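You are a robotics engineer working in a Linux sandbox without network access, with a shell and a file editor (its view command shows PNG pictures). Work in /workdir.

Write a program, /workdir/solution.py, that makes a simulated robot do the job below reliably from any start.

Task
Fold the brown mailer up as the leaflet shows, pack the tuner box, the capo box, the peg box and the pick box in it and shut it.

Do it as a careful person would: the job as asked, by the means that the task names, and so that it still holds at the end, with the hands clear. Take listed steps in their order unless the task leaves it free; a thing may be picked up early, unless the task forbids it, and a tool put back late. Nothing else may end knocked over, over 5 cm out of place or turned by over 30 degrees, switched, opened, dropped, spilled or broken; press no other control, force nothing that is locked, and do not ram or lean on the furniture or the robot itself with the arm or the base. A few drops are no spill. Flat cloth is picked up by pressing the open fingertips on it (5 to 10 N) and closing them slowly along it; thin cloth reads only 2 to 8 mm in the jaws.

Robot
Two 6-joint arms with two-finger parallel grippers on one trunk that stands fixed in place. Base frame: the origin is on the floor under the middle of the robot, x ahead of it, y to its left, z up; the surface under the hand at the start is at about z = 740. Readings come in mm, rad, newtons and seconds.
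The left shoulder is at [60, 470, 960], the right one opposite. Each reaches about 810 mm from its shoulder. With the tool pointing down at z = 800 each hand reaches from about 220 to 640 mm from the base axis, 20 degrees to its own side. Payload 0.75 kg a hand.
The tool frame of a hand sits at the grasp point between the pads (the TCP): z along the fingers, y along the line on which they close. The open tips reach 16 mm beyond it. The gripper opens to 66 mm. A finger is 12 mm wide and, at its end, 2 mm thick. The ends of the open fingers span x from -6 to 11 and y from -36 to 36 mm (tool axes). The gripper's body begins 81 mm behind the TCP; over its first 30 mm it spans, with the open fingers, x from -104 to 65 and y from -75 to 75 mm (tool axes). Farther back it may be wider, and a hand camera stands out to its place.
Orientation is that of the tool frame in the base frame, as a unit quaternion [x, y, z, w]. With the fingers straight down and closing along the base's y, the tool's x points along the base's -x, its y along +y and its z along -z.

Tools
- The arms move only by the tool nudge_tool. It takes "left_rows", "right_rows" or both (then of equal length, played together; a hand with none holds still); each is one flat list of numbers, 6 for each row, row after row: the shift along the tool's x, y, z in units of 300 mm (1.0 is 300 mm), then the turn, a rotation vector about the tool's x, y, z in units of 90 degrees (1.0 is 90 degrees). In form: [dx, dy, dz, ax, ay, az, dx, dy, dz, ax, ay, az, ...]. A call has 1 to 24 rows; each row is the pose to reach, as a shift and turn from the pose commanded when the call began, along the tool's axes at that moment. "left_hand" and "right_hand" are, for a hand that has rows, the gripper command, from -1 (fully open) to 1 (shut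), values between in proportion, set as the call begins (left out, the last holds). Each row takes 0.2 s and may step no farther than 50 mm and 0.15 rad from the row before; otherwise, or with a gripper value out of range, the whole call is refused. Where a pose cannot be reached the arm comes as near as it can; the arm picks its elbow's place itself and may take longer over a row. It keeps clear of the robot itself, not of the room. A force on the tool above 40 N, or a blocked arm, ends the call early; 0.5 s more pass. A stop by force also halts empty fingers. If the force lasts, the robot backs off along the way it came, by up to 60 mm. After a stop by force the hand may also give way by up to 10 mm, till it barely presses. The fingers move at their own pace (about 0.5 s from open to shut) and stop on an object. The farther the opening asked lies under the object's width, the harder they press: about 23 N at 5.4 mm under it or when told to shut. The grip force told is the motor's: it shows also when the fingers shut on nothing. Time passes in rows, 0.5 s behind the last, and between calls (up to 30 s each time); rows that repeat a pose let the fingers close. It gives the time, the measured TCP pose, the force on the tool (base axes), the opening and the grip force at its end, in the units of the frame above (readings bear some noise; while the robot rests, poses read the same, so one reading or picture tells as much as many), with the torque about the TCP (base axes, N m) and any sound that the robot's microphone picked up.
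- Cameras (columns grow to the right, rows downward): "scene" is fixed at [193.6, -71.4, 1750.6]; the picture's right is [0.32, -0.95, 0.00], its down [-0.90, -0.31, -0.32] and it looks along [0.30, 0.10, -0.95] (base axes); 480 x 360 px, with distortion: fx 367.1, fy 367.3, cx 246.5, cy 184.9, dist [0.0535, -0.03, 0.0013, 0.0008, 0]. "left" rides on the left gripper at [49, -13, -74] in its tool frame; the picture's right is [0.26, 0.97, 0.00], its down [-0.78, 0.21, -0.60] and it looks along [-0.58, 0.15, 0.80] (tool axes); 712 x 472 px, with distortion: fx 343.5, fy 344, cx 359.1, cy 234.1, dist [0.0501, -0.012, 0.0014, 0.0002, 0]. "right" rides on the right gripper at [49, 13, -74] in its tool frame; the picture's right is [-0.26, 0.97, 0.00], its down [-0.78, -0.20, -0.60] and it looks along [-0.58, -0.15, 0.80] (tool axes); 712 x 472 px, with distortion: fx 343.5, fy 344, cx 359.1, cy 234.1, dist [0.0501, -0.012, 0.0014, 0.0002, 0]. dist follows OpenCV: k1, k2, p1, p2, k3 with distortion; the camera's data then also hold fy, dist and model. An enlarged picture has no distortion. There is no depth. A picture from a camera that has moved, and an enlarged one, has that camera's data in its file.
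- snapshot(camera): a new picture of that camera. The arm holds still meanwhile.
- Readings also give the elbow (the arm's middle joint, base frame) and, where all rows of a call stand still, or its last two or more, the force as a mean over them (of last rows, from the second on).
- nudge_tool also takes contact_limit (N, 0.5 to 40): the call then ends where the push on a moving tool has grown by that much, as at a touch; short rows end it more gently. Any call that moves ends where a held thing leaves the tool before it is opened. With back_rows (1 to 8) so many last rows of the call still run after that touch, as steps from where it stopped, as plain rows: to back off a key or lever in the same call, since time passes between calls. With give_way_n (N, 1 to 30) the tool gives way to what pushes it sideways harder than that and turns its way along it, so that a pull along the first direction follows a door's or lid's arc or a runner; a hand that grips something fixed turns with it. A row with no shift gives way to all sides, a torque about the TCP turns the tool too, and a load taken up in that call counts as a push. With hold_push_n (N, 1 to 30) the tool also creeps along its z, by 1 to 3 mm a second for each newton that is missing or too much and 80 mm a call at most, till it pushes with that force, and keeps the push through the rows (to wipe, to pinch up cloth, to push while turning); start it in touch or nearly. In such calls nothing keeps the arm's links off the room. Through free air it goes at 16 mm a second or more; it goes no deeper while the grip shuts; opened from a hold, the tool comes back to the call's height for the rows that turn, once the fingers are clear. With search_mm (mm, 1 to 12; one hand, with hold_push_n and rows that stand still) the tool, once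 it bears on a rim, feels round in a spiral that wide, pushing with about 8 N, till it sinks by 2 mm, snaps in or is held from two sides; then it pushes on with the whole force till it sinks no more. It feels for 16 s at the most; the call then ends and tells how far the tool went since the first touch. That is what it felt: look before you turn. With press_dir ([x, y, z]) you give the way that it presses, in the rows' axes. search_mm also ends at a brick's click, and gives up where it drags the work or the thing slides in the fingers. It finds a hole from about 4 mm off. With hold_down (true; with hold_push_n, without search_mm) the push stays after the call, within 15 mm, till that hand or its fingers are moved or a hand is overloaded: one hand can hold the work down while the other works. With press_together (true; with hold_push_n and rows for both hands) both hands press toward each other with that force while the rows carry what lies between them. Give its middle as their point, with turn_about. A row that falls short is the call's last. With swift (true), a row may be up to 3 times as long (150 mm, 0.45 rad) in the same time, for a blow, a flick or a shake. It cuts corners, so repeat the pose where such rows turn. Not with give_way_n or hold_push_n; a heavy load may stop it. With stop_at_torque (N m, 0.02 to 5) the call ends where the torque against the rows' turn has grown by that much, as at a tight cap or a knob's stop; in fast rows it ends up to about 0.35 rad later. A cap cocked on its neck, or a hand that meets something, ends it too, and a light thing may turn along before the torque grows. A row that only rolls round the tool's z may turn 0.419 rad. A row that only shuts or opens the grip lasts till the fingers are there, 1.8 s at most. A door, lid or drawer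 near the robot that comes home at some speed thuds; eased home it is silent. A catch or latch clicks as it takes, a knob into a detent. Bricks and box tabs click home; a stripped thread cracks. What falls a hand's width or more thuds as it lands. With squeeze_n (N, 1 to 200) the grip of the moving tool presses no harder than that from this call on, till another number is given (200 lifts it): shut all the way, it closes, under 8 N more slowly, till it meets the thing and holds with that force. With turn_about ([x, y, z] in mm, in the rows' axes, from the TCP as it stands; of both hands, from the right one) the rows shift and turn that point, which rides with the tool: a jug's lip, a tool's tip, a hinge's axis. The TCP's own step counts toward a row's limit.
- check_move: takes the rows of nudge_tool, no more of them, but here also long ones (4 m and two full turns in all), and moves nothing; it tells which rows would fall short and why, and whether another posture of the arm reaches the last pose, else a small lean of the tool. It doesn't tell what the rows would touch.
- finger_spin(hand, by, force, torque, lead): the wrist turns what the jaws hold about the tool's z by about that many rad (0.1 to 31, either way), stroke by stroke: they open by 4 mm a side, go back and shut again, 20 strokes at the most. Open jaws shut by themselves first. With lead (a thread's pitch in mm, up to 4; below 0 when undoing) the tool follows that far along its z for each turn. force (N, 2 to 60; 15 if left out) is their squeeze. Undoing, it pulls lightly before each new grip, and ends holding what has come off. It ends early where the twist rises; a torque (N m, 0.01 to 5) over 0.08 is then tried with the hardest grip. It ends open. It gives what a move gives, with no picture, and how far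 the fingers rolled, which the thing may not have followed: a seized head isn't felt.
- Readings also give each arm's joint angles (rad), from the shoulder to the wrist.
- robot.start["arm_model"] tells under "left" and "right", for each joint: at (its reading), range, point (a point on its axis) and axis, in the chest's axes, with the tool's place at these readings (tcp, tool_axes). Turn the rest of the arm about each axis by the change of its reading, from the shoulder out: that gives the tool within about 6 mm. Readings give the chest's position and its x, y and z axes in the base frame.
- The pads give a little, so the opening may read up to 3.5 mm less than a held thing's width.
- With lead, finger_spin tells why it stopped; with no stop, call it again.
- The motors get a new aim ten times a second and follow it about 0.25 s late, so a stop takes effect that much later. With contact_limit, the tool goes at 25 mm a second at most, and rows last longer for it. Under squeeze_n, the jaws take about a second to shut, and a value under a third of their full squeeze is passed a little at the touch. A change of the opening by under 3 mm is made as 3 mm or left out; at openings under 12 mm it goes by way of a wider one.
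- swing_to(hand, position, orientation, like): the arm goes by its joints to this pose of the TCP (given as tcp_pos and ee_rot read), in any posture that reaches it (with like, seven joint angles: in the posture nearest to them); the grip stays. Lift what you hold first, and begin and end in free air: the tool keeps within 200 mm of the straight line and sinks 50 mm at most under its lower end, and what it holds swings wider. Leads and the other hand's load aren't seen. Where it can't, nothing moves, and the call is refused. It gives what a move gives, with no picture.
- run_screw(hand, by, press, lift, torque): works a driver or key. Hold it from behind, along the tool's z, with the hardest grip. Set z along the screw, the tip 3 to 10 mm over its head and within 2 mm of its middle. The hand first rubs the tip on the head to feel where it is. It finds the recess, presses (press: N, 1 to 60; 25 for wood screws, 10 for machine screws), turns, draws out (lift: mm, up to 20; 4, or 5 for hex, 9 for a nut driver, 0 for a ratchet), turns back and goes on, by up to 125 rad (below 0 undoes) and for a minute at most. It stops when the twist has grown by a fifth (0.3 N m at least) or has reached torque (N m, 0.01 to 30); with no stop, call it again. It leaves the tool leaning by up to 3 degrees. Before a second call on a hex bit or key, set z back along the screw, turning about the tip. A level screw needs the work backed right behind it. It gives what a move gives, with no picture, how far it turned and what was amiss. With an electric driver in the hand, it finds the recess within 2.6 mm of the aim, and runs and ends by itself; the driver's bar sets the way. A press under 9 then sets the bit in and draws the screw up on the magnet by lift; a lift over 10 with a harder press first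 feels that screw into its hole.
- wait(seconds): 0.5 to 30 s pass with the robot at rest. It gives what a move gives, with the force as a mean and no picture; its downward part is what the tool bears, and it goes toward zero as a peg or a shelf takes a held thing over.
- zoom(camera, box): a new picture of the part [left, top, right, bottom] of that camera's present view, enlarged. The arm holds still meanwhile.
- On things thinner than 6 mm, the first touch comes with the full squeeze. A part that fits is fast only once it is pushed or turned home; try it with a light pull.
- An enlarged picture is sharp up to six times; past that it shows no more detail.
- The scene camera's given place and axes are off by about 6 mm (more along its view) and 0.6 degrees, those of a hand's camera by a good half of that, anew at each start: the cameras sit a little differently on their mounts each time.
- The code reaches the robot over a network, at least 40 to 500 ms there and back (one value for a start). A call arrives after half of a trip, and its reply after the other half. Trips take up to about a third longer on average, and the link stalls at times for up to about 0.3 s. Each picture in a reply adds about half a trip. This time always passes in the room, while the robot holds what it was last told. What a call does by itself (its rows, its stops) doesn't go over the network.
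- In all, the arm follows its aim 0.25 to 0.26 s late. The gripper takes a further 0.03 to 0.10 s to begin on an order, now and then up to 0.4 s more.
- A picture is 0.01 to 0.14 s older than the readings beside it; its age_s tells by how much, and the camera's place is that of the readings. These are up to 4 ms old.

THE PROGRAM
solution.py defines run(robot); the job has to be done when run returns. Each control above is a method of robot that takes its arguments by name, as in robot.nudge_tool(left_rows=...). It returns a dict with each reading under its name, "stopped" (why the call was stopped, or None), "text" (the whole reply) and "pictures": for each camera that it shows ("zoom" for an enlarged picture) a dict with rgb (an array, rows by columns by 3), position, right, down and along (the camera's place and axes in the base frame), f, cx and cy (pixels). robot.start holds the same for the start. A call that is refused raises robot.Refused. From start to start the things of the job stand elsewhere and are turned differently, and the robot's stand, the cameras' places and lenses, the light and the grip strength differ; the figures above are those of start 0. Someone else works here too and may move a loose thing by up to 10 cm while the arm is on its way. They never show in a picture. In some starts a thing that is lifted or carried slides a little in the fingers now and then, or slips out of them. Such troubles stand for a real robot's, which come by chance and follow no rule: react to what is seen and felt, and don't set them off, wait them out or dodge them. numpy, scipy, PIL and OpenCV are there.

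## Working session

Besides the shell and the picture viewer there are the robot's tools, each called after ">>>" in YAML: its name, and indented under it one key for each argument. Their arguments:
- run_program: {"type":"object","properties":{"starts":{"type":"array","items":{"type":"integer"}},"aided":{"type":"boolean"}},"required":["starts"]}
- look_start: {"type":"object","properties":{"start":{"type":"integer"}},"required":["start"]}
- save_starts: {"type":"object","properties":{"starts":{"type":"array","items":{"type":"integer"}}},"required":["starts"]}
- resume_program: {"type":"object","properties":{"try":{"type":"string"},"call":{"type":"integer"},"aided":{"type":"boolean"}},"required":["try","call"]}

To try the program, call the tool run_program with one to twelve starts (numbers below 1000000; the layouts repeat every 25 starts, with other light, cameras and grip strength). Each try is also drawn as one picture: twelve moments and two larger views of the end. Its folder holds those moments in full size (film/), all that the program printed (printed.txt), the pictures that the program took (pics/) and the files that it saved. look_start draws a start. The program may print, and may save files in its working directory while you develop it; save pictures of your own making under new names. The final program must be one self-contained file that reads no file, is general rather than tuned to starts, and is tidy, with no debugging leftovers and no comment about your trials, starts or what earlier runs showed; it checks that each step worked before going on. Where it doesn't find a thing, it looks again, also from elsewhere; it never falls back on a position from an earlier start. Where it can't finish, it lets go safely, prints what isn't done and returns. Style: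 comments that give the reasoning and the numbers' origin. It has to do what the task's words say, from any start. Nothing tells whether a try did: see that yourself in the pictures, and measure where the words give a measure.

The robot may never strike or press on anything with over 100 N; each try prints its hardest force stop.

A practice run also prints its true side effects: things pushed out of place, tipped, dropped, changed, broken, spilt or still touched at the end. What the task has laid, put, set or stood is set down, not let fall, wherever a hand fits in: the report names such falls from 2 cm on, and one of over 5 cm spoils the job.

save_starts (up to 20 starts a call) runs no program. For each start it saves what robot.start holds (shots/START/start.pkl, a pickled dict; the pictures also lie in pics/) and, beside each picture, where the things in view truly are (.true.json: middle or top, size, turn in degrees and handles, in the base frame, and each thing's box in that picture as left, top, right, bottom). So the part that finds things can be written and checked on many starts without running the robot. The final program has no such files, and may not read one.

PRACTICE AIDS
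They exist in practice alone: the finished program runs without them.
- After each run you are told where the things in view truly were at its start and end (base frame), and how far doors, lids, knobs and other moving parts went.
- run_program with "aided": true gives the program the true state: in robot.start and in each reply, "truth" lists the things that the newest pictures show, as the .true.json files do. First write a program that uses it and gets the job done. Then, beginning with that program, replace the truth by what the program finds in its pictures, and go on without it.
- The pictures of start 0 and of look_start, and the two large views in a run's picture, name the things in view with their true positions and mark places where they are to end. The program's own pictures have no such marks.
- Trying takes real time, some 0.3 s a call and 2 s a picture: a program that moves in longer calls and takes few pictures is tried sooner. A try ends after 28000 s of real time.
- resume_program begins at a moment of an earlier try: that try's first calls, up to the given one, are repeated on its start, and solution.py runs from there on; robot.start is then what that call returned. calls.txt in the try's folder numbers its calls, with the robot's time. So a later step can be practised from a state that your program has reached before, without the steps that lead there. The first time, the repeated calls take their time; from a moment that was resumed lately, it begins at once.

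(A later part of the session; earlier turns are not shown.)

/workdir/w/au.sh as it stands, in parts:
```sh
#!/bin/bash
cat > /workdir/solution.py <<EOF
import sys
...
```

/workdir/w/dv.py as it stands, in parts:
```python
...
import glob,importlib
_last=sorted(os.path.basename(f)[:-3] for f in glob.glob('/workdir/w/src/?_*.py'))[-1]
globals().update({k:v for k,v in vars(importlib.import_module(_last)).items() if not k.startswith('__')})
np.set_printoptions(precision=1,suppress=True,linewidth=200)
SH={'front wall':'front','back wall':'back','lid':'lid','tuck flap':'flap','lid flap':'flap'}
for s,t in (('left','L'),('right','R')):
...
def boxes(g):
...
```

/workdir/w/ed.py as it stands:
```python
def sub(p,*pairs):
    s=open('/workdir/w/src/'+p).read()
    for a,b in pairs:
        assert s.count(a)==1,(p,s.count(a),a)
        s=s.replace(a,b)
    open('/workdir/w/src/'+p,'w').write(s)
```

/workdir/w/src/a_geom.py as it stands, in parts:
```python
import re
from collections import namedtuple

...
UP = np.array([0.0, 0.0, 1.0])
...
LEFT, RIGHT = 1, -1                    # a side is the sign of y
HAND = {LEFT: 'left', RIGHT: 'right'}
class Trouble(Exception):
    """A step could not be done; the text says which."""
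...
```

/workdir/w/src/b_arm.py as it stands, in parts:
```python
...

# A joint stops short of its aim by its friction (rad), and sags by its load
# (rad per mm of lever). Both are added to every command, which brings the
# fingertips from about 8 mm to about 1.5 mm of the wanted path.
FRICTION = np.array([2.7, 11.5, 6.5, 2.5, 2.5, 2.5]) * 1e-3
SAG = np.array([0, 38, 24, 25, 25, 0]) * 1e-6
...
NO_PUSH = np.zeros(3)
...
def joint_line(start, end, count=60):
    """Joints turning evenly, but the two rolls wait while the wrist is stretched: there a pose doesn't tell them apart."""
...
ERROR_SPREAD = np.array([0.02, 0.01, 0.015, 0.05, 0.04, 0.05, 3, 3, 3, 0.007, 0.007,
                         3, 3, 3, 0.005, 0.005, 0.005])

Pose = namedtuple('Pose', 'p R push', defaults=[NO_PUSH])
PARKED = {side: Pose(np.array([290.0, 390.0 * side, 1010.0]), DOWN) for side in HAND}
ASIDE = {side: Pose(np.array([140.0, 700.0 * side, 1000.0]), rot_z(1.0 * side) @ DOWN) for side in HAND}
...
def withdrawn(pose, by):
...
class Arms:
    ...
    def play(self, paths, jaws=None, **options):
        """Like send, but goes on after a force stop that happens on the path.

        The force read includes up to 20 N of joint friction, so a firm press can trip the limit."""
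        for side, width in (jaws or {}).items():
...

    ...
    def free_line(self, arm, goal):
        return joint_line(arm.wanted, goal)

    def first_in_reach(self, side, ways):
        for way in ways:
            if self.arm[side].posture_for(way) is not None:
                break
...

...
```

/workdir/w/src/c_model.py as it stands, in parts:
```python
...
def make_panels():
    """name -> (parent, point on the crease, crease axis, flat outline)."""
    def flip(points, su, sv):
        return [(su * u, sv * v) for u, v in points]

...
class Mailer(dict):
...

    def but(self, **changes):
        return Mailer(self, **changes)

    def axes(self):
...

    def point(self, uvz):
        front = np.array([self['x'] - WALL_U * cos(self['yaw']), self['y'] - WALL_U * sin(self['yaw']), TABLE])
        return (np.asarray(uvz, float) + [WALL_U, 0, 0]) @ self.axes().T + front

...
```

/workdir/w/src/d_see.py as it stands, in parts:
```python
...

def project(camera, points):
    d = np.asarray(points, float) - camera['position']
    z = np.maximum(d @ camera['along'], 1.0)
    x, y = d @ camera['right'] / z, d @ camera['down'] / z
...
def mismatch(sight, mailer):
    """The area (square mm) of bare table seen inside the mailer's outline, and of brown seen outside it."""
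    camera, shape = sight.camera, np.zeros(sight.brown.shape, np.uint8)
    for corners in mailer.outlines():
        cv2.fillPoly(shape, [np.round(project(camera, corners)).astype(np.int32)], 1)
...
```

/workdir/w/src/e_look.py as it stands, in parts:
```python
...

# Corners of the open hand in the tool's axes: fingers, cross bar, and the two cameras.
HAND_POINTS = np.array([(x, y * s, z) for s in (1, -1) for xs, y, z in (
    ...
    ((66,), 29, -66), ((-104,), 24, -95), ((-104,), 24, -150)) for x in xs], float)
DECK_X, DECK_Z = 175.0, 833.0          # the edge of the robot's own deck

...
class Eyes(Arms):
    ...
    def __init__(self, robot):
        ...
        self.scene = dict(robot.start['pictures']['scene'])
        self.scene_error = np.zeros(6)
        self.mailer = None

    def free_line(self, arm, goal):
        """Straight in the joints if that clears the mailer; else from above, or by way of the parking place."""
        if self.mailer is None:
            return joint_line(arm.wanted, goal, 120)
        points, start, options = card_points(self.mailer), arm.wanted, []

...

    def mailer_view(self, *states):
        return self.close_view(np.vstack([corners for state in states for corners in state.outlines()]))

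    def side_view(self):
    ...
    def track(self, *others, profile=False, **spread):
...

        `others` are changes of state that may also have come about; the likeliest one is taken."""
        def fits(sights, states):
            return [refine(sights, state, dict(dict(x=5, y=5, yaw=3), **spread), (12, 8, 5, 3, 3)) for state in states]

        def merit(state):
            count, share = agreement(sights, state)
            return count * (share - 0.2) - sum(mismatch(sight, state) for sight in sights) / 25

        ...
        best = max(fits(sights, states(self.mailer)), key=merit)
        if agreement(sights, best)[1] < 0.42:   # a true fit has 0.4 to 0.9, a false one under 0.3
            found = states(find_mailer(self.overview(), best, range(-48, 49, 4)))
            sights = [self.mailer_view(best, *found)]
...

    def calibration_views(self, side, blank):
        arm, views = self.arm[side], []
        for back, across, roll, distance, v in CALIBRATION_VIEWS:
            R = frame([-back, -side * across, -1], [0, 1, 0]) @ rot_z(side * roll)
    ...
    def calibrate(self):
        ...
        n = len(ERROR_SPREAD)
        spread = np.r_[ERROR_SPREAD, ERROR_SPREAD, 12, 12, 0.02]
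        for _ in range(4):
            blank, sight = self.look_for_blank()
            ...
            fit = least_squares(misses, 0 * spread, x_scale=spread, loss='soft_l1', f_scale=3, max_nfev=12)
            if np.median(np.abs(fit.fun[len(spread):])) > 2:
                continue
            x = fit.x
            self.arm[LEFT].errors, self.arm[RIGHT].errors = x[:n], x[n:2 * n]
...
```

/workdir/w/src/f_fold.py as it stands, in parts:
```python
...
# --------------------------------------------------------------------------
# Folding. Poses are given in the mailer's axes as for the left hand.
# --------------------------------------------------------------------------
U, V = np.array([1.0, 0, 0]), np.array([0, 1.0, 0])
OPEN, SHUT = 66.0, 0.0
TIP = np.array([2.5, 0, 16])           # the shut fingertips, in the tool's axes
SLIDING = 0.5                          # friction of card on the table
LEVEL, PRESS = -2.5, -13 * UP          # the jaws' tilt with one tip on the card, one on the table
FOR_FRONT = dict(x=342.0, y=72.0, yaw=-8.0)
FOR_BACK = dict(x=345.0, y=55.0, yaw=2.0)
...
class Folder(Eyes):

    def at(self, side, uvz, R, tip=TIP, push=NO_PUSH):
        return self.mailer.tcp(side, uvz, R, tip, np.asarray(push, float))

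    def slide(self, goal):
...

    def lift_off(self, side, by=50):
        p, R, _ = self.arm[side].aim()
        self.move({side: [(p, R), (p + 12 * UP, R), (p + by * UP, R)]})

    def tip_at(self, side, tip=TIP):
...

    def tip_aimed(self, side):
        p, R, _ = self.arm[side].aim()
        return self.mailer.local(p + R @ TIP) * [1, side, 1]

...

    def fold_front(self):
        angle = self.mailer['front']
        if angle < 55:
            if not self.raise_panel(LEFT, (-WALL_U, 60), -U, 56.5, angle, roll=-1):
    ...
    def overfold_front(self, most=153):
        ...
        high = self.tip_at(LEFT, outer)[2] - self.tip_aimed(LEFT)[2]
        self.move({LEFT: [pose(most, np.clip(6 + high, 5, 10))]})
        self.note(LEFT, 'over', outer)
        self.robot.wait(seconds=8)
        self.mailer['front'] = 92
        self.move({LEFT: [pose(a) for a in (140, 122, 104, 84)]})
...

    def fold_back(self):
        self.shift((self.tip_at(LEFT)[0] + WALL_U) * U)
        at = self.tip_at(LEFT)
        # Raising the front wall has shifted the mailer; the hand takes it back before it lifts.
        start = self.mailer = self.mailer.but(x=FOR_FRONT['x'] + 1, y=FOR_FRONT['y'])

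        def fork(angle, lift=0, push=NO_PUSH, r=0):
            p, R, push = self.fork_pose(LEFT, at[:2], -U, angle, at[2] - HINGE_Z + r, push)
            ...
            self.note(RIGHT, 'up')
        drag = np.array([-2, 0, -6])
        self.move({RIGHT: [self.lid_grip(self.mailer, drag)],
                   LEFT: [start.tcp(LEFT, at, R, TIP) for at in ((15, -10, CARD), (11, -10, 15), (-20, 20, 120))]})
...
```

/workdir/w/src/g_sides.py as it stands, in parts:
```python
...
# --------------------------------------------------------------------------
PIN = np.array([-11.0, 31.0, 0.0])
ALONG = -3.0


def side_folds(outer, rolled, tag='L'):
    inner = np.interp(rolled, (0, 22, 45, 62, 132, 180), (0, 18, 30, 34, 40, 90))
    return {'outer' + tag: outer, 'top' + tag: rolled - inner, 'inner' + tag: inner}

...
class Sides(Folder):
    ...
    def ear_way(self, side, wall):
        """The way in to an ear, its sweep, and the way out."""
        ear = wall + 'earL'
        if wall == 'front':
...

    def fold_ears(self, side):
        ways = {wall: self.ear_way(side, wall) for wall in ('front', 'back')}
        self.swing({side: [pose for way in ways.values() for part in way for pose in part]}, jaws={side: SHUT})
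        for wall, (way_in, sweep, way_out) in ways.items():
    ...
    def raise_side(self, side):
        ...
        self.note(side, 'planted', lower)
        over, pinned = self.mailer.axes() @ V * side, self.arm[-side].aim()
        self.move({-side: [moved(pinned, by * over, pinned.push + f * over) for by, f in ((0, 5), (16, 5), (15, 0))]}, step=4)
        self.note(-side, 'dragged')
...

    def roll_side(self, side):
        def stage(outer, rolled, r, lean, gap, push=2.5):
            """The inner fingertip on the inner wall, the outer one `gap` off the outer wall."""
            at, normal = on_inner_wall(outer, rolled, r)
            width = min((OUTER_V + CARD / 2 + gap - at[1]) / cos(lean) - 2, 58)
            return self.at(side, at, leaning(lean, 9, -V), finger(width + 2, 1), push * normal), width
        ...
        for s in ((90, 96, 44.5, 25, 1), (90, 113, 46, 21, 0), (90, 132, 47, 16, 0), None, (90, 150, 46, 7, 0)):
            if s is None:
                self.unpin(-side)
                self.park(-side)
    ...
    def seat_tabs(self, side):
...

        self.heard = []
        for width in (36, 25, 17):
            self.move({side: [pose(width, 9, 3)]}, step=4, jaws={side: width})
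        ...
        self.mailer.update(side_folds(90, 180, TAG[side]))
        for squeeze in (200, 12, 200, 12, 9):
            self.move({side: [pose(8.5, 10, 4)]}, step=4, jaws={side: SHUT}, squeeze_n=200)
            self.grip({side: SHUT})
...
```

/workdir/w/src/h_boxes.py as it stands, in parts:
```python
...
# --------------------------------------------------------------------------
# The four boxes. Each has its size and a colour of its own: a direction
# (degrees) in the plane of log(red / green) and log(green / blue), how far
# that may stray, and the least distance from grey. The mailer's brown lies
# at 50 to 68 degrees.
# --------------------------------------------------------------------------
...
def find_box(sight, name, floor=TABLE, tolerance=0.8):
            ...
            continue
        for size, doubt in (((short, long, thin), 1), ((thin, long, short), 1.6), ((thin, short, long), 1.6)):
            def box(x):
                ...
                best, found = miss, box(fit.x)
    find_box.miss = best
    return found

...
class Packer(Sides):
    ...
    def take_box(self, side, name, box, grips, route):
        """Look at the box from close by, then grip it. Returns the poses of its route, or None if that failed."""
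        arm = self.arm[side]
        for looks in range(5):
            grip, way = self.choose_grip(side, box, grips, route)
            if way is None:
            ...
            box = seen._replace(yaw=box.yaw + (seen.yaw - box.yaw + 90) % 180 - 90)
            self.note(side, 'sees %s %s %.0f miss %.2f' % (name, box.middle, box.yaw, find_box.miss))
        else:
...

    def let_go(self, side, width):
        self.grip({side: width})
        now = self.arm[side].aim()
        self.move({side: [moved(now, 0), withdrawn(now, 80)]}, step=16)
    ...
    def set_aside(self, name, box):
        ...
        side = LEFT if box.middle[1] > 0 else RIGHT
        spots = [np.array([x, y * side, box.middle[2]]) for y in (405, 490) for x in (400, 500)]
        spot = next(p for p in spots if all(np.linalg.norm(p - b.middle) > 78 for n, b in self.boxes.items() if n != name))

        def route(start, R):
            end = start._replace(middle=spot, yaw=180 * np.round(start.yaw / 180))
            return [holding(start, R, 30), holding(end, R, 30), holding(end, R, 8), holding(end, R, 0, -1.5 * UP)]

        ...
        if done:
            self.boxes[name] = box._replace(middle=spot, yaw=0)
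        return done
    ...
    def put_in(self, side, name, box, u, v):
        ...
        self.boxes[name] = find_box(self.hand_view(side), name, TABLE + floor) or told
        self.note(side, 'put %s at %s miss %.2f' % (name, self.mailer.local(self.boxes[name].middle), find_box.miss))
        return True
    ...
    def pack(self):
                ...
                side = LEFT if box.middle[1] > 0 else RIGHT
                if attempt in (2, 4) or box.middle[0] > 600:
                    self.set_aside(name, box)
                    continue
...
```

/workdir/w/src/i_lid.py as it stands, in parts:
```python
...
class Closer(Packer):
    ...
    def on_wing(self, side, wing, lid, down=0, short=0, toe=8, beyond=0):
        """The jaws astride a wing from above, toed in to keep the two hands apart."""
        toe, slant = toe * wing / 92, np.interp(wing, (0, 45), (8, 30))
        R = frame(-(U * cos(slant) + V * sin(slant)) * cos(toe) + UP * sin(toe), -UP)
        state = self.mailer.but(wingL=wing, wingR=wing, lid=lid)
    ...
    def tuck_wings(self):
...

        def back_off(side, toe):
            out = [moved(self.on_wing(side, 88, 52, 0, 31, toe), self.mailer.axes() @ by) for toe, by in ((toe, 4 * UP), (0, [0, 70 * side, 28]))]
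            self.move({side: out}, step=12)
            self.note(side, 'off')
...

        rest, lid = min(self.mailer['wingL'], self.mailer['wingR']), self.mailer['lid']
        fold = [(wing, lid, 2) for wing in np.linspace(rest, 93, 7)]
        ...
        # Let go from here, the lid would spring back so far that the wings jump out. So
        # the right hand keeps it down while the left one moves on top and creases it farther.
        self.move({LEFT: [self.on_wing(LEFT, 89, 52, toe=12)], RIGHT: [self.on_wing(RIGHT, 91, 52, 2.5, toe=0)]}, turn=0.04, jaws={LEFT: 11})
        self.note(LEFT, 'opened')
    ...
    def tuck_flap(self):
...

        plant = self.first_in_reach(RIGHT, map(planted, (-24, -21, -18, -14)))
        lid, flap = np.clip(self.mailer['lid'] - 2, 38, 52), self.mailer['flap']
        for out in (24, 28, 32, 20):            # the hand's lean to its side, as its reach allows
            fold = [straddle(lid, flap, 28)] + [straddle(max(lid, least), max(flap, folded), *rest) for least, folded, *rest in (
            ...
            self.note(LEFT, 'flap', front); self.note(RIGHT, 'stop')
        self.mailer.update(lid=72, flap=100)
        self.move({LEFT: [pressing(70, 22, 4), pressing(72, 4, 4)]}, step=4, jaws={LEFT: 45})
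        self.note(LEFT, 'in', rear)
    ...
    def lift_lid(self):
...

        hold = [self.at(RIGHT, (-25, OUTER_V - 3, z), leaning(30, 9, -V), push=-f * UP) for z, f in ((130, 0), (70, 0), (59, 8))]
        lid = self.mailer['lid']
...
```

```bash
cd /workdir/w; cp -r src bak/086; python - <<'EOF'
from ed import sub
sub('a_geom.py',
("import re\n",'''"""Fold a roll-end mailer, pack four small boxes in it and shut it.

The flat blank serves as a target on which both arms and all cameras are calibrated. From
then on a jointed model of the mailer is fitted to a new picture after every step, and all
fingertip paths are laid out in the mailer's own axes.

Three things about the card shape every move:
- It is light and slides at a touch, so one hand holds it while the other folds.
- It lies too flat to get under, so a panel is first pinched between crease and edge.
- A crease springs back by about half, so each is folded well past where it is to stay.
"""
import re
"""
'''[:-4]))
sub('b_arm.py',
("""# A joint stops short of its aim by its friction (rad), and sags by its load
# (rad per mm of lever). Both are added to every command, which brings the
# fingertips from about 8 mm to about 1.5 mm of the wanted path.
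""","""# A joint stops short of its aim by its friction (rad), and sags by its load
# (rad per mm of lever); both are the lag of its reading behind its command.
# Together they cost about 8 mm at the fingertips, so every command leads by them.
"""),
("""Pose = namedtuple('Pose', 'p R push', defaults=[NO_PUSH])
PARKED""","""# A TCP's place and axes, and the force (N) that the fingertips are to exert there.
Pose = namedtuple('Pose', 'p R push', defaults=[NO_PUSH])
# Out of the scene camera's view of the work; ASIDE is farther out.
PARKED"""),
("""        self.heard = []
        # A scene""","""        self.heard = []                         # words for the sounds since this was last emptied
        # A scene"""),
("""        \"\"\"Like send, but goes on after a force stop that happens on the path.

        The force read includes up to 20 N of joint friction, so a firm press can trip the limit.\"\"\"""",
"""        \"\"\"Like send, with jaw openings in mm. It goes on after a harmless stop on the path.

        The force read includes up to 20 N of joint friction, so a firm press that is meant can
        trip the limit; it is then taken up again a little softer. Any other stop is trouble.\"\"\""""),
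("""    def free_line(self, arm, goal):
        return""","""    def free_line(self, arm, goal):
        \"\"\"The joints' way to a posture when nothing is in the way.\"\"\"
        return"""),
("""    def first_in_reach(self, side, ways):
""","""    def first_in_reach(self, side, ways):
        \"\"\"The first of several ways that the arm can follow, else the last.\"\"\"
"""))
sub('c_model.py',
("""    def but(self, **changes):
""","""    def but(self, **changes):
        \"\"\"A copy with these changes.\"\"\"
"""),
("""    def point(self, uvz):
""","""    def point(self, uvz):
        \"\"\"From the mailer's axes to the room; `local` is the reverse.\"\"\"
"""),
("""    def flip(points, su, sv):""","""    def flip(points, su, sv):"""))
sub('d_see.py',
("""def project(camera, points):
""","""def project(camera, points):
    \"\"\"The pixels of points in the room, with OpenCV's distortion where the camera has it.\"\"\"
"""),
("""    \"\"\"Points along all panel borders: panel number, flat place, outward normal.\"\"\"""",
"""    \"\"\"Points along all panel borders (panel number, flat place, outward normal), and each panel's convex hull.\"\"\""""),
("""        \"\"\"Search `reach` pixels either way. Returns the pixels found, which were, and which were in view.\"\"\"""",
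"""        \"\"\"Search `reach` pixels either way for the steepest drop in brown that about halves it.

        Returns the pixels found, which marks were found, and which were in view.\"\"\""""),
("""    \"\"\"The area (square mm) of bare table seen inside the mailer's outline, and of brown seen outside it.\"\"\"""",
"""    \"\"\"The area (square mm) of bare table seen inside the mailer's outline, and of brown seen outside it.

    A band of 3.5 mm each side of the outline is left out, for the cut edges and the fit's error.\"\"\""""))
sub('e_look.py',
("""# Corners of the open hand in the tool's axes: fingers, cross bar, and the two cameras.""",
"""# Corners of the open hand in the tool's axes: fingers, cross bar, camera and the bracket
# opposite it. They follow the gripper's given measures and its outline in the pictures."""),
("""DECK_X, DECK_Z = 175.0, 833.0          # the edge of the robot's own deck""","""DECK_X, DECK_Z = 175.0, 833.0          # the front edge of the deck that joins the two shoulders"""),
("""        self.scene_error = np.zeros(6)
""","""        self.scene_error = np.zeros(6)          # shift and turn of the scene camera, from calibration
"""),
("""            return joint_line(arm.wanted, goal, 120)
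        points""","""            return super().free_line(arm, goal)
        points"""),
("""    def mailer_view(self, *states):
""","""    def mailer_view(self, *states):
        \"\"\"An enlarged scene picture that holds the mailer in any of these states.\"\"\"
"""),
("""        `others` are changes of state that may also have come about; the likeliest one is taken.\"\"\"""",
"""        `others` are changes of state that may also have come about; the likeliest one is taken.
        With `profile`, a view from the side has its say too.\"\"\""""),
("""        def merit(state):
""","""        def merit(state):
            # Marks in place beyond the fifth that chance gives; 25 square mm of wrong outline cost one.
"""),
("""        if agreement(sights, best)[1] < 0.42:   # a true fit has 0.4 to 0.9, a false one under 0.3
""","""        if agreement(sights, best)[1] < 0.42:   # only twice chance: it may have been moved, so search the table
"""),
("""    def calibration_views(self, side, blank):
""","""    def calibration_views(self, side, blank):
        \"\"\"Look at the blank from several postures: (arm, joint readings, where the camera was, weight).\"\"\"
"""),
("""        spread = np.r_[ERROR_SPREAD, ERROR_SPREAD, 12, 12, 0.02]
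""","""        spread = np.r_[ERROR_SPREAD, ERROR_SPREAD, 12, 12, 0.02]        # last, the blank's own pose
"""),
("""            if np.median(np.abs(fit.fun[len(spread):])) > 2:
                continue
""","""            if np.median(np.abs(fit.fun[len(spread):])) > 2:
                continue                        # the views contradict each other
"""))
sub('b_arm.py',("        return joint_line(arm.wanted, goal)\n","        return joint_line(arm.wanted, goal, 120)\n"))
sub('f_fold.py',
("""# Folding. Poses are given in the mailer's axes as for the left hand.
""","""# The front and back wall. Poses are given in the mailer's axes as for the
# left hand. A crease folded to 42, 84, 105 or 146 degrees comes to rest at
# about 18, 43, 54 or 86, which sets how far each one is taken.
"""),
("""OPEN, SHUT = 66.0, 0.0
""","""OPEN, SHUT = 66.0, 0.0                 # jaw openings; card between the jaws reads 2 to 3
"""),
("""SLIDING = 0.5                          # friction of card on the table
LEVEL, PRESS = -2.5, -13 * UP          # the jaws' tilt with one tip on the card, one on the table
""","""SLIDING = 0.5                          # friction of card on the table; the pads' on card is 0.9
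LEVEL = -2.5                           # the jaws' tilt with one tip on the card, one on the table
PRESS = -13 * UP                       # keeps a fingertip in place against a pinch of 8.5 N
# Where the mailer has to lie: far enough out for the left hand to clear the deck at the
# front wall, near enough for the right hand to reach the flat lid.
"""),
("""    def at(self, side, uvz, R, tip=TIP, push=NO_PUSH):
""","""    def at(self, side, uvz, R, tip=TIP, push=NO_PUSH):
        \"\"\"The pose that puts a tool point at uvz on the mailer as it now lies.\"\"\"
"""),
("""    def lift_off(self, side, by=50):
        p, R, _ = self.arm[side].aim()
        self.move({side: [(p, R), (p + 12 * UP, R), (p + by * UP, R)]})
""","""    def lift_off(self, side):
        \"\"\"Take the press off first, so that the fingertips don't drag the mailer as they rise.\"\"\"
        now = self.arm[side].aim()
        self.move({side: [moved(now, by * UP) for by in (0, 12, 50)]})
"""),
("""    def tip_aimed(self, side):
""","""    def tip_aimed(self, side):
        \"\"\"Like tip_at, for where the fingertips were sent.\"\"\"
"""),
("""        Returns where the first one is. `most` is the tilt that the hand has to be able to reach from there.\"\"\"""",
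"""        The panel reaches r from the crease in the direction `out`. `most` is the tilt that the hand
        has to be able to reach from there. Returns where the first fingertip is.\"\"\""""),
("""        \"\"\"Work a panel up until it stands between the shut jaws of one hand.\"\"\"""",
"""        \"\"\"Work a panel up until it stands between the shut jaws of one hand. Returns whether it stayed in them.

        The pinched panel is tilted about the pressed fingertip. It springs back only part of the way,
        so the next pinch is narrower, and from about 35 degrees closing the jaws stands it up.
        The squeeze stays far below what would buckle the card edge to edge.\"\"\""""),
("""        \"\"\"The right hand astride the side edge of the lid, near its crease.\"\"\"""",
"""        \"\"\"The right hand astride the side edge of the lid, near its crease, and `short` mm drawn back.\"\"\""""),
("""    def fold_front(self):
""","""    def fold_front(self):
        \"\"\"Make the front wall stand, and end with it in the left hand.\"\"\"
"""),
("""        self.move({LEFT: [pose(most, np.clip(6 + high, 5, 10))]})
        self.note(LEFT, 'over', outer)
        self.robot.wait(seconds=8)
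""","""        self.move({LEFT: [pose(most, np.clip(6 + high, 5, 10))]})      # harder if it fell short
        self.note(LEFT, 'over', outer)
        self.robot.wait(seconds=8)                                      # a crease sets while it is held
"""),
("""    def fold_back(self):
""","""    def fold_back(self):
        \"\"\"Make the back wall stand, by the lid that hangs on it.

        The lid leaves no edge to pinch against. So the left hand lifts the mailer by its front
        wall, the right one slips a finger under the lid and takes over, and the left fingertips
        then press the floor back down, which breaks the crease.\"\"\"
"""),
("""        drag = np.array([-2, 0, -6])
""","""        # Past upright the left hand is in the way; from there on, pushing down through the wall holds the floor.
        drag = np.array([-2, 0, -6])
"""))
sub('g_sides.py',
("""PIN = np.array([-11.0, 31.0, 0.0])
ALONG = -3.0
""","""PIN = np.array([-11.0, 31.0, 0.0])     # on the floor, where a hand clears the lid and the other hand
ALONG = -3.0                           # u at which a side wall is worked: between its two tabs
"""),
("""def side_folds(outer, rolled, tag='L'):
""","""def side_folds(outer, rolled, tag='L'):
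    \"\"\"The three folds of a side. The two creases of its narrow top share the angle `rolled`; the inner one gives first.\"\"\"
"""),
("""        \"\"\"The way in to an ear, its sweep, and the way out.\"\"\"
""","""        \"\"\"The way in to an ear, its sweep to 146 degrees with the shut fingertips, and the way out.\"\"\"
        # For some ear angles, the hand's leans at which it clears the table, the deck and the lid.
"""),
("""    def fold_ears(self, side):
""","""    def fold_ears(self, side):
        \"\"\"Fold in both ears of a side while the other hand pins the floor.\"\"\"
"""),
("""        over, pinned = self.mailer.axes() @ V * side, self.arm[-side].aim()
""","""        # The planted fingertip stays on the table, and the other hand drags the ajar edge onto it.
        over, pinned = self.mailer.axes() @ V * side, self.arm[-side].aim()
"""),
("""    def roll_side(self, side):
""","""    def roll_side(self, side):
        \"\"\"Push the half raised side upright and its inner wall over and down, with one fingertip.

        From upright on, the other finger backs the outer wall, and the closing jaws do the rest.\"\"\"
"""),
("""            if s is None:
                self.unpin""","""            if s is None:                       # the inner wall now needs the other hand's place
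                self.unpin"""),
("""        for squeeze in (200, 12, 200, 12, 9):
""","""        # Each of the two tabs clicks. A softer squeeze lets the inner wall slip past the outer one.
        for squeeze in (200, 12, 200, 12, 9):
"""))
sub('h_boxes.py',
("""# The four boxes. Each has its size and a colour of its own: a direction
# (degrees) in the plane of log(red / green) and log(green / blue), how far
# that may stray, and the least distance from grey. The mailer's brown lies
# at 50 to 68 degrees.""","""# The four boxes. Each has its size and a colour of its own (blue, yellow,
# green, red): a direction (degrees) in the plane of log(red / green) and
# log(green / blue), how far that may stray, and the least distance from
# grey. The mailer's brown lies at 50 to 68 degrees."""),
("""        for size, doubt in (((short""","""        # Lying flat is likelier than standing on an edge or on an end.
        for size, doubt in (((short"""),
("    find_box.miss = best\n",""),
("""            self.note(side, 'sees %s %s %.0f miss %.2f' % (name, box.middle, box.yaw, find_box.miss))""","""            self.note(side, 'sees %s %s %.0f' % (name, box.middle, box.yaw))"""),
("""        self.note(side, 'put %s at %s miss %.2f' % (name, self.mailer.local(self.boxes[name].middle), find_box.miss))""","""        self.note(side, 'put %s at %s' % (name, self.mailer.local(self.boxes[name].middle)))"""),
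("""        \"\"\"Look at the box from close by, then grip it. Returns the poses of its route, or None if that failed.\"\"\"""",
"""        \"\"\"Look at the box from close by, then grip it. Returns the poses of its route, or None if that failed.

        Someone may move it while the arm is on its way, so the hand goes down only after a look
        that finds it within 15 mm and 0.25 rad of where it was expected.\"\"\""""),
("""    def let_go(self, side, width):
""","""    def let_go(self, side, width):
        \"\"\"Open the jaws this far and draw back along the fingers.\"\"\"
"""),
("""        spots = [np.array([x, y * side, box.middle[2]]) for y in (405, 490) for x in (400, 500)]
        spot = next(p for p in spots if all(np.linalg.norm(p - b.middle) > 78 for n, b in self.boxes.items() if n != name))
""","""        others = np.array([other.middle for n, other in self.boxes.items() if n != name])
        places = [np.array([x, y * side, box.middle[2]]) for y in (405, 490) for x in (400, 500)]
        # The first place that leaves room for the open fingers (78 mm between middles), else the freest.
        place = max(places, key=lambda p: min(78, np.linalg.norm(others - p, axis=1).min()))
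"""),
("end = start._replace(middle=spot,","end = start._replace(middle=place,"),
("box._replace(middle=spot, yaw=0)","box._replace(middle=place, yaw=0)"),
("""        def route(start, R):
            def over(""","""        def route(start, R):
            \"\"\"15 mm over the walls, coming in from the side, past the front of the standing lid.\"\"\"
            def over("""),
("""                if attempt in (2, 4) or box.middle[0] > 600:
""","""                if attempt in (2, 4) or box.middle[0] > 600:       # lies badly for packing: lay it anew
"""))
sub('i_lid.py',
("""        \"\"\"The jaws astride a wing from above, toed in to keep the two hands apart.\"\"\"""",
"""        \"\"\"The jaws astride a wing from above, toed in to keep the two hands apart.

        They push `down` N, and may be `short` mm drawn back or `beyond` mm out in the wing's plane.\"\"\""""),
("""        def back_off(side, toe):
""","""        def back_off(side, toe):
            \"\"\"31 mm back frees the wing and is all that the deck behind the wrist allows; then sideways.\"\"\"
"""),
("""        rest, lid = min(""","""        # At 52 degrees the wings' corners are just inside the walls; the push makes up for the creases' spring.
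        rest, lid = min("""),
("""        # the right hand keeps it down while the left one moves on top and creases it farther.
""","""        # the right hand keeps it down while the left one moves on top and presses it to 57.5.
        # It then rests near 46: the wings stay in, and the flap still clears the front wall.
"""),
("""        plant = self.first_in_reach(RIGHT, map(planted, (-24, -21, -18, -14)))
""","""        plant = self.first_in_reach(RIGHT, map(planted, (-24, -21, -18, -14)))
        # At 117 degrees the flap's edge comes down just behind the front wall.
"""),
("""        self.mailer.update(lid=72, flap=100)
""","""        # The flap's edge is inside: the front fingertip lets go of it, and the rear one goes on pressing.
        self.mailer.update(lid=72, flap=100)
"""),
("""        hold = [self.at(RIGHT, (-25""","""        # The wings drag on the walls, so the right fingertips hold the mailer down by its side wall.
        hold = [self.at(RIGHT, (-25"""))
EOF
cat > src/j_job.py <<'EOF'
from i_lid import *
# --------------------------------------------------------------------------
# The job. Every step begins from the state last seen and does what is left
# of its work, so after a mishap it can simply be run `again`.
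# --------------------------------------------------------------------------
# Places at which all joints stay within their ranges and the wrists clear the deck.
FOR_SIDES = dict(x=398.0, y=0.0, yaw=0.0)
FOR_LID = dict(x=456.0, y=-18.0, yaw=-4.5)


class Job(Closer):

    def is_at(self, goal, x=5, y=10, yaw=3):
        return all(abs(self.mailer[k] - goal[k]) < most for k, most in zip(POSE, (x, y, yaw)))

    def bring_to(self, goal, *tolerance, **spread):
        """Slide the mailer, its side panels still flat, to where the hands can do the next folds."""
        for _ in range(5):
            if self.is_at(goal, *tolerance):
                return
            # The dragging fingertips trail their aim by about 3 mm and 1.5 degrees.
            self.slide({k: goal[k] + np.clip(goal[k] - self.mailer[k], -lag, lag) for k, lag in zip(POSE, (3, 3, 1.5))})
            self.park()
            self.track(x=10, y=10, yaw=5, **spread)
        raise Trouble('the mailer could not be slid into reach')

    def get_ready(self, again):
        self.park()
        self.calibrate()

    def make_room(self, again):
        self.clear_table()

    def make_end_walls(self, again):
        if again:
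            self.track(*(dict(tipped=0, front=front, back=back) for front in (0, 22, 45, 65, 85) for back in (0, 20, 50, 85)),
                       profile=True, front=8, back=8)
        else:
            self.mailer = self.look_for_blank()[0]
        if self.mailer['back'] < 70:
            self.bring_to(FOR_FRONT)
            self.fold_front()
            self.fold_back()
            self.park()
            # From above, an upright front wall is edge on and its angle can't be fitted.
            self.mailer['front'] = 85
            self.track(dict(back=45), dict(front=45), profile=True, x=15, y=15, yaw=8, back=8)
        if min(self.mailer['front'], self.mailer['back']) < 70:
            raise Trouble('the front and back wall do not stand')

    def make_ears(self, again):
        if again:
            self.track(back=8)
        for side in (RIGHT, LEFT):
            ears = [wall + 'ear' + TAG[side] for wall in ('front', 'back')]
            if min(self.mailer[ear] for ear in ears) < 45:
                self.bring_to(FOR_SIDES, 12, 15, 4, back=4)
                before = Mailer(self.mailer)
                self.pin(-side)
                self.fold_ears(side)
                self.park(side)
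                self.unpin(-side)
                self.park(-side)
                # The ears are edge on to the camera; but a sweep can't miss them if the mailer kept its place.
                self.track(back=8)
                if not self.is_at(before, 9, 12, 6):
                    self.mailer.update(dict.fromkeys(ears, 0))
                    raise Trouble('the mailer moved while its ears were folded')

    def make_side(self, side, again):
        tag = TAG[side]
        stages = [side_folds(*folds, tag) for folds in ((0, 0), (0, 12), (35, 15), (45, 60), (55, 110))]
        if again:
            self.track(*stages, **{'outer' + tag: 8})
        self.pin(-side)
        if self.mailer['outer' + tag] < 22:
            self.crease_inner_wall(side)
            if side == LEFT:                    # the first side; once made, it keeps the end walls upright
                self.stand_walls(side)
            self.raise_side(side)
        self.roll_side(side)
        self.park(side)
        self.mailer.update({'back': 89, 'front': 89, 'frontear' + tag: 90, 'backear' + tag: 90})
        self.track(*stages, x=12, y=12, yaw=5)
        if self.mailer['outer' + tag] < 85:
            raise Trouble('the %s side wall came open' % HAND[side])

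    def make_left(self, again):
        self.make_side(LEFT, again)

    def make_right(self, again):
        self.make_side(RIGHT, again)

    def fill(self, again):
        if again:
            self.track()
        self.pack()

    def place_for_lid(self):
        for _ in range(4):
            if self.is_at(FOR_LID, 6, 8, 3):
                return
            self.shift_tray(FOR_LID)
            self.park()
            self.track()
        raise Trouble('the mailer could not be slid into reach')

    def make_flap(self, again):
        self.track(dict(flap=0), dict(flap=48))
        self.place_for_lid()
        if self.mailer['flap'] < 30:
            self.crease_flap()
            self.park(LEFT)
            self.track(dict(flap=0), lid=3)
        if self.mailer['flap'] < 30:
            raise Trouble('the flap is not creased')

    def look_at_lid(self):
        """Tell apart what may have become of the lid: wings flat or sprung out; wings in and the flap not; all in."""
        states = [(0, 0, 48), *((50, lid, flap) for lid in (5, 17, 29) for flap in (45, 73)),
                  (88, 46, 45), (88, 46, 70), (88, 62, 45), (88, 77, 42), (88, 79, 97), (88, 90, 89)]
        self.track(*(dict(wingL=wing, wingR=wing, lid=lid, flap=flap) for wing, lid, flap in states), profile=True, x=8, lid=6)
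        self.mailer['lid'] = min(self.mailer['lid'], 90)      # once it is flush, the fit has no hold on it

    def shut(self, again):
        def do(action):
            action()
            self.park()
            self.look_at_lid()

        if again:
            self.look_at_lid()
        if self.mailer['wingL'] < 80:
            do(self.tuck_wings)
        if self.mailer['wingL'] < 80:
            raise Trouble('the wings did not stay in')
        if self.mailer['flap'] < 80 and self.mailer['lid'] > 54:
            do(self.lift_lid)
        if self.mailer['flap'] < 80:
            do(self.tuck_flap)
        if self.mailer['flap'] > 80 and self.mailer['lid'] < 86:
            do(self.press_lid)
        if self.mailer['flap'] < 80 or self.mailer['lid'] < 84:
            raise Trouble('the lid is not shut')

    def clear_hands(self):
        """Stop pushing, let go of what is held, draw back along the fingers, and park."""
        for side, arm in self.arm.items():
            now = Pose(*arm.pose())
            holds = arm.squeeze > 4 and arm.width > 1
            self.move({side: [now] * 3}, jaws={side: min(arm.width + 14, OPEN)} if holds else None)
            for back, up in ((75, 40), (50, 50), (30, 60), (30, 20), (0, 60), (0, 0)):
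                way = [now, withdrawn(now, back), moved(withdrawn(now, back), up * UP)]
                wrist = withdrawn(way[1], 200).p
                if (wrist[0] > DECK_X + 8 or wrist[2] > DECK_Z + 55) and arm.can_follow(arm.wanted, way):
                    self.move({side: way}, step=12)
                    break
        for side in HAND:
            self.park(side)

    def attempt(self, step, tries=4):
        """Run a step till it works. Returns whether it did; the hands are left clear if not."""
        # A fit to a useless picture fails in its arithmetic, and is worth another look like any mishap.
        mishaps = Trouble, self.robot.Refused, ValueError
        for count in range(tries):
            try:
                step(count > 0)
                return True
            except mishaps as mishap:
                print('Trouble:', mishap)
            for _ in range(3):
                try:
                    self.clear_hands()
                    break
                except mishaps as mishap:
                    print('Trouble while clearing the hands:', mishap)
        return False

    def steps(self):
        """The steps in the leaflet's order."""
        return ((self.get_ready, 'finding the flat mailer'), (self.make_room, 'making room round it'),
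                (self.make_end_walls, 'the front and back wall'), (self.make_ears, 'the four ears'),
                (self.make_left, 'the left side wall'), (self.make_right, 'the right side wall'),
                (self.fill, 'packing the four boxes'), (self.make_flap, 'creasing the tuck flap'),
                (self.shut, 'shutting the lid'))


def run(robot):
    job = Job(robot)
    steps = job.steps()
    for number, (step, _) in enumerate(steps):
        if not job.attempt(step):
            print('Not done:', ', '.join(what for _, what in steps[number:]))
            return
    print('The mailer is folded, packed and shut.')
EOF
cat > build.py <<'EOF'
import glob,re,sys
parts=[]
for f in sorted(glob.glob('/workdir/w/src/?_*.py')):
    s=open(f).read()
    s=re.sub(r'^from \w_\w+ import \*\n','',s,flags=re.M)
    s=re.sub(r"    def note\(self.*\n        pass\n\n",'',s)
    s=re.sub(r'^ *self\.note\(.*\n?','',s,flags=re.M)
    parts.append(s.strip('\n'))
s='\n\n\n'.join(parts)+'\n'
assert 'note' not in s
compile(s,'solution.py','exec')
open(sys.argv[1] if len(sys.argv)>1 else '/workdir/solution.py','w').write(s); print(len(s.split('\n')),'lines; longest',max(map(len,s.split('\n'))))
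EOF
python - <<'EOF'
s=open('/workdir/w/dv.py').read()
s=s.replace("SH={'front wall'","STEPS=['get_ready','make_room','make_end_walls','make_ears','make_left','make_right','fill','make_flap','shut']\ndel run\nSH={'front wall'",1)
open('/workdir/w/dv.py','w').write(s)
EOF
python build.py; head -24 /workdir/solution.py; python -c "import numpy; print(numpy.__version__, issubclass(numpy.linalg.LinAlgError,ValueError))"; python -m pyflakes /workdir/solution.py 2>&1 | head; python -c "import col"
```

```text
2047 lines; longest 163
"""Fold a roll-end mailer, pack four small boxes in it and shut it.

The flat blank serves as a target on which both arms and all cameras are calibrated. From
then on a jointed model of the mailer is fitted to a new picture after every step, and all
fingertip paths are laid out in the mailer's own axes.

Three things about the card shape every move:
- It is light and slides at a touch, so one hand holds it while the other folds.
- It lies too flat to get under, so a panel is first pinched between crease and edge.
- A crease springs back by about half, so each is folded well past where it is to stay.
"""
import re
from collections import namedtuple

import numpy as np
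import cv2
from scipy.interpolate import interp1d
from scipy.ndimage import map_coordinates
from scipy.optimize import least_squares
from scipy.spatial.transform import Rotation

# --------------------------------------------------------------------------
# Small geometry helpers. Lengths are in mm throughout.
# --------------------------------------------------------------------------
2.3.5 True
python3.13: No module named pyflakes
```

>>> run_program:
  starts: [26,28]

```text
start 26: the program ran to its end; ended at 1335 s after 471 calls; force stops 0; side effects: none; picture: runs/087_start26/film.png
truly, at the start (base frame, mm): brown mailer middle [323.0, -29.0, 741.0], turned -101.0 degrees; tuner box middle [378.0, 284.0, 750.0], turned -118.0 degrees; brown mailer inside top [327.0, -30.0, 743.0], turned -101.0 degrees; capo box middle [513.0, 248.0, 749.0], turned -106.0 degrees; peg box middle [564.0, -276.0, 750.0], turned -86.0 degrees; pick box middle [352.0, -281.0, 749.0], turned -80.0 degrees; brown mailer left outer wall middle [347.0, 90.0, 741.0], turned to -0.0 degrees (shut 90.0, open 0.0); brown mailer left wall top middle [354.0, 122.0, 741.0], turned to 0.0 degrees (shut 90.0, open 0.0); brown mailer left inner wall middle [360.0, 152.0, 741.0], turned to 0.0 degrees (shut 90.0, open 0.0); brown mailer left front ear middle [265.0, 99.0, 741.0], turned to -0.0 degrees (shut 90.0, open 0.0); brown mailer left back ear middle [427.0, 66.0, 741.0], turned to 0.0 degrees (shut 90.0, open 0.0); brown mailer right wall top middle [292.0, -180.0, 741.0], turned to 0.0 degrees (shut 90.0, open 0.0); brown mailer front wall middle [241.0, -12.0, 741.0], turned to 0.0 degrees (shut 90.0, open 0.0); brown mailer right outer wall middle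 [299.0, -149.0, 741.0], turned to -0.0 degrees (shut 90.0, open 0.0); brown mailer right inner wall middle [286.0, -211.0, 741.0], turned to 0.0 degrees (shut 90.0, open 0.0); brown mailer back wall middle [406.0, -46.0, 741.0], turned to -0.0 degrees (shut 90.0, open 0.0)
truly, at the end (base frame, mm): brown mailer middle [456.0, -16.0, 741.0], turned -97.0 degrees; brown mailer right wall top middle [446.0, -106.0, 798.0], turned to 92.8 degrees (shut 90.0, open 0.0); brown mailer right front ear middle [415.0, -102.0, 769.0], turned to 89.5 degrees (shut 90.0, open 0.0); brown mailer right outer wall middle [446.0, -109.0, 770.0], turned to 89.5 degrees (shut 90.0, open 0.0); brown mailer right inner wall middle [446.0, -102.0, 770.0], turned to 86.5 degrees (shut 90.0, open 0.0); brown mailer right lid wing middle [447.0, -98.0, 775.0], turned to 88.9 degrees (shut 90.0, open 0.0); brown mailer left wall top middle [467.0, 73.0, 798.0], turned to 92.5 degrees (shut 90.0, open 0.0); brown mailer left front ear middle [436.0, 77.0, 769.0], turned to 89.5 degrees (shut 90.0, open 0.0); brown mailer left outer wall middle [467.0, 77.0, 770.0], turned to 89.5 degrees (shut 90.0, open 0.0); brown mailer left inner wall middle [466.0, 70.0, 770.0], turned to 86.8 degrees (shut 90.0, open 0.0); brown mailer left lid wing middle [466.0, 66.0, 775.0], turned to 88.9 degrees (shut 90.0, open 0.0)
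truly, parts that move: brown mailer left outer wall turns from 90 (shut) to 0 (open) degrees: -0 at the start, -0.2 to 90.5 on the way, 89.5 at the end; brown mailer left wall top turns from 90 (shut) to 0 (open) degrees: 0 at the start, -1 to 95 on the way, 92.5 at the end; brown mailer left inner wall turns from 90 (shut) to 0 (open) degrees: 0 at the start, 0 to 101.5 on the way, 86.8 at the end; brown mailer left front ear turns from 90 (shut) to 0 (open) degrees: -0 at the start, -27 to 149.6 on the way, 89.5 at the end; brown mailer left back ear turns from 90 (shut) to 0 (open) degrees: 0 at the start, -9.9 to 148.4 on the way, 89.5 at the end; brown mailer right wall top turns from 90 (shut) to 0 (open) degrees: 0 at the start, -1.8 to 98.3 on the way, 92.8 at the end; brown mailer front wall turns from 90 (shut) to 0 (open) degrees: 0 at the start, 0 to 146 on the way, 89.1 at the end; brown mailer right outer wall turns from 90 (shut) to 0 (open) degrees: -0 at the start, -0.3 to 90.4 on the way, 89.5 at the end
The mailer is folded, packed and shut.

start 28: the program ran to its end; ended at 1373 s after 488 calls; force stops 0; side effects: none; picture: runs/087_start28/film.png
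truly, at the start (base frame, mm): brown mailer middle [337.0, -20.0, 741.0], turned -103.0 degrees; tuner box middle [488.0, 322.0, 750.0], turned -114.0 degrees; brown mailer inside top [341.0, -21.0, 743.0], turned -103.0 degrees; capo box middle [504.0, 158.0, 749.0], turned -70.0 degrees; peg box middle [606.0, -334.0, 750.0], turned -95.0 degrees; pick box middle [427.0, -270.0, 749.0], turned -104.0 degrees; brown mailer left outer wall middle [364.0, 99.0, 741.0], turned to -0.0 degrees (shut 90.0, open 0.0); brown mailer left wall top middle [371.0, 130.0, 741.0], turned to 0.0 degrees (shut 90.0, open 0.0); brown mailer left front ear middle [282.0, 110.0, 741.0], turned to -0.0 degrees (shut 90.0, open 0.0); brown mailer left inner wall middle [378.0, 161.0, 741.0], turned to 0.0 degrees (shut 90.0, open 0.0); brown mailer right back ear middle [393.0, -150.0, 741.0], turned to 0.0 degrees (shut 90.0, open 0.0); brown mailer right inner wall middle [297.0, -201.0, 741.0], turned to 0.0 degrees (shut 90.0, open 0.0); brown mailer right wall top middle [304.0, -170.0, 741.0], turned to 0.0 degrees (shut 90.0, open 0.0); brown mailer right lid wing middle [478.0, -157.0, 741.0], turned to 0.0 degrees (shut 90.0, open 0.0); brown mailer right outer wall middle [311.0, -139.0, 741.0], turned to -0.0 degrees (shut 90.0, open 0.0); brown mailer left back ear middle [443.0, 73.0, 741.0], turned to 0.0 degrees (shut 90.0, open 0.0)
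truly, at the end (base frame, mm): brown mailer middle [435.0, -18.0, 741.0], turned -89.0 degrees; tuner box middle [418.0, 7.0, 753.0], turned -89.0 degrees; brown mailer inside top [439.0, -18.0, 743.0], turned -89.0 degrees; capo box middle [460.0, 24.0, 752.0], turned -101.0 degrees; peg box middle [459.0, -40.0, 753.0], turned -89.0 degrees; pick box middle [419.0, -58.0, 752.0], turned -85.0 degrees; brown mailer right lid wing middle [439.0, -101.0, 827.0], turned to 86.4 degrees (shut 90.0, open 0.0); brown mailer right wall top middle [437.0, -108.0, 798.0], turned to 93.7 degrees (shut 90.0, open 0.0); brown mailer left lid wing middle [436.0, 65.0, 827.0], turned to 86.6 degrees (shut 90.0, open 0.0); brown mailer right outer wall middle [437.0, -112.0, 770.0], turned to 89.5 degrees (shut 90.0, open 0.0); brown mailer right inner wall middle [436.0, -104.0, 770.0], turned to 85.6 degrees (shut 90.0, open 0.0); brown mailer left wall top middle [433.0, 72.0, 798.0], turned to 92.5 degrees (shut 90.0, open 0.0); brown mailer tuck flap middle [394.0, -19.0, 882.0], turned to 46.8 degrees (shut 90.0, open 0.0); brown mailer left outer wall middle [432.0, 75.0, 770.0], turned to 89.5 degrees (shut 90.0, open 0.0); brown mailer left inner wall middle [433.0, 68.0, 770.0], turned to 86.8 degrees (shut 90.0, open 0.0); brown mailer lid middle [454.0, -18.0, 840.0], turned to 39.0 degrees (shut 90.0, open 0.0)
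truly, parts that move: brown mailer left outer wall turns from 90 (shut) to 0 (open) degrees: -0 at the start, -0.1 to 90.5 on the way, 89.5 at the end; brown mailer left wall top turns from 90 (shut) to 0 (open) degrees: 0 at the start, -0.9 to 95 on the way, 92.5 at the end; brown mailer left front ear turns from 90 (shut) to 0 (open) degrees: -0 at the start, -27.9 to 150.7 on the way, 89.5 at the end; brown mailer left inner wall turns from 90 (shut) to 0 (open) degrees: 0 at the start, 0 to 106.9 on the way, 86.8 at the end; brown mailer right back ear turns from 90 (shut) to 0 (open) degrees: 0 at the start, -22.4 to 145.1 on the way, 89.5 at the end; brown mailer right inner wall turns from 90 (shut) to 0 (open) degrees: 0 at the start, -0.1 to 102 on the way, 85.6 at the end; brown mailer right wall top turns from 90 (shut) to 0 (open) degrees: 0 at the start, -0.8 to 98.9 on the way, 93.7 at the end; brown mailer right lid wing turns from 90 (shut) to 0 (open) degrees: 0 at the start, -6.2 to 91.7 on the way, 86.4 at the end
Trouble: the left hand cannot work at [401. -68. 968.]
Trouble: the left hand cannot work at [401. -69. 968.]
Trouble: the left hand cannot work at [401. -69. 968.]
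Trouble: the left hand cannot work at [401. -68. 968.]
Not done: shutting the lid
```

```bash
cd /workdir/runs/087_start28; sed -n '425,470p' calls.txt | tr '\n' ';'; ls film; ls pics | tail -30 | tr '\n' ' '
```

```text
425 1197.2 s nudge_tool;426 1200.8 s nudge_tool;427 1204.2 s nudge_tool;428 1204.5 s zoom;429 1209.2 s nudge_tool;430 1211.2 s nudge_tool;431 1213.2 s nudge_tool;432 1217.5 s nudge_tool;433 1221.5 s nudge_tool;434 1225.9 s nudge_tool;435 1227.9 s nudge_tool;436 1230.9 s nudge_tool;437 1236.3 s nudge_tool;438 1239.1 s nudge_tool;439 1240.9 s nudge_tool;440 1244.1 s nudge_tool;441 1245.7 s nudge_tool;442 1251.1 s nudge_tool;443 1255.9 s wait;444 1261.1 s nudge_tool;445 1265.4 s nudge_tool;446 1269.6 s nudge_tool;447 1269.9 s zoom;448 1271.1 s snapshot;449 1271.7 s zoom;450 1276.2 s nudge_tool;451 1276.5 s snapshot;452 1280.3 s nudge_tool;453 1283.7 s nudge_tool;454 1287.4 s nudge_tool;455 1289.2 s nudge_tool;456 1292.8 s nudge_tool;457 1294.8 s nudge_tool;458 1296.8 s nudge_tool;459 1297.1 s zoom;460 1301.6 s nudge_tool;461 1301.9 s snapshot;462 1305.7 s nudge_tool;463 1309.2 s nudge_tool;464 1312.8 s nudge_tool;465 1314.6 s nudge_tool;466 1318.2 s nudge_tool;467 1320.2 s nudge_tool;468 1322.2 s nudge_tool;469 1322.5 s zoom;470 1327.0 s nudge_tool;00_0s.png
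01_49s.png
02_97s.png
03_131s.png
04_208s.png
05_336s.png
06_565s.png
07_699s.png
08_864s.png
09_1014s.png
10_1197s.png
11_1373s.png
454_left.json 454_left.png 458_scene.json 458_scene.png 459_zoom.json 459_zoom.png 469_zoom.json 469_zoom.png 482_zoom.json 482_zoom.png 502_zoom.json 502_zoom.png 503_scene.json 503_scene.png 504_zoom.json 504_zoom.png 506_left.json 506_left.png 514_zoom.json 514_zoom.png 516_left.json 516_left.png 524_zoom.json 524_zoom.png 526_left.json 526_left.png 535_zoom.json 535_zoom.png 537_left.json 537_left.png 
```

```bash
cd /workdir/w; ls /workdir/runs/087_start28/pics/*.png | tail -22 | xargs -n1 basename | tr '\n' ' '; cat > sh.py <<'EOF'
import sys,cv2,numpy as np
run=sys.argv[1]; ims=[]
for n in sys.argv[2:]:
    im=cv2.resize(cv2.imread(f'/workdir/runs/{run}/pics/{n}.png'),(480,340),interpolation=cv2.INTER_AREA); cv2.putText(im,n,(3,14),0,.5,(0,0,255),1); ims.append(im)
while len(ims)%3: ims.append(0*ims[0])
cv2.imwrite('/workdir/w/a.png',np.vstack([np.hstack(ims[i:i+3]) for i in range(0,len(ims),3)]))
EOF
python sh.py 087_start28 469_zoom 482_zoom 504_zoom 506_left 535_zoom 537_left
```

```text
414_right.png 422_right.png 426_scene.png 429_right.png 437_right.png 444_scene.png 447_left.png 454_left.png 458_scene.png 459_zoom.png 469_zoom.png 482_zoom.png 502_zoom.png 503_scene.png 504_zoom.png 506_left.png 514_zoom.png 516_left.png 524_zoom.png 526_left.png 535_zoom.png 537_left.png 
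```

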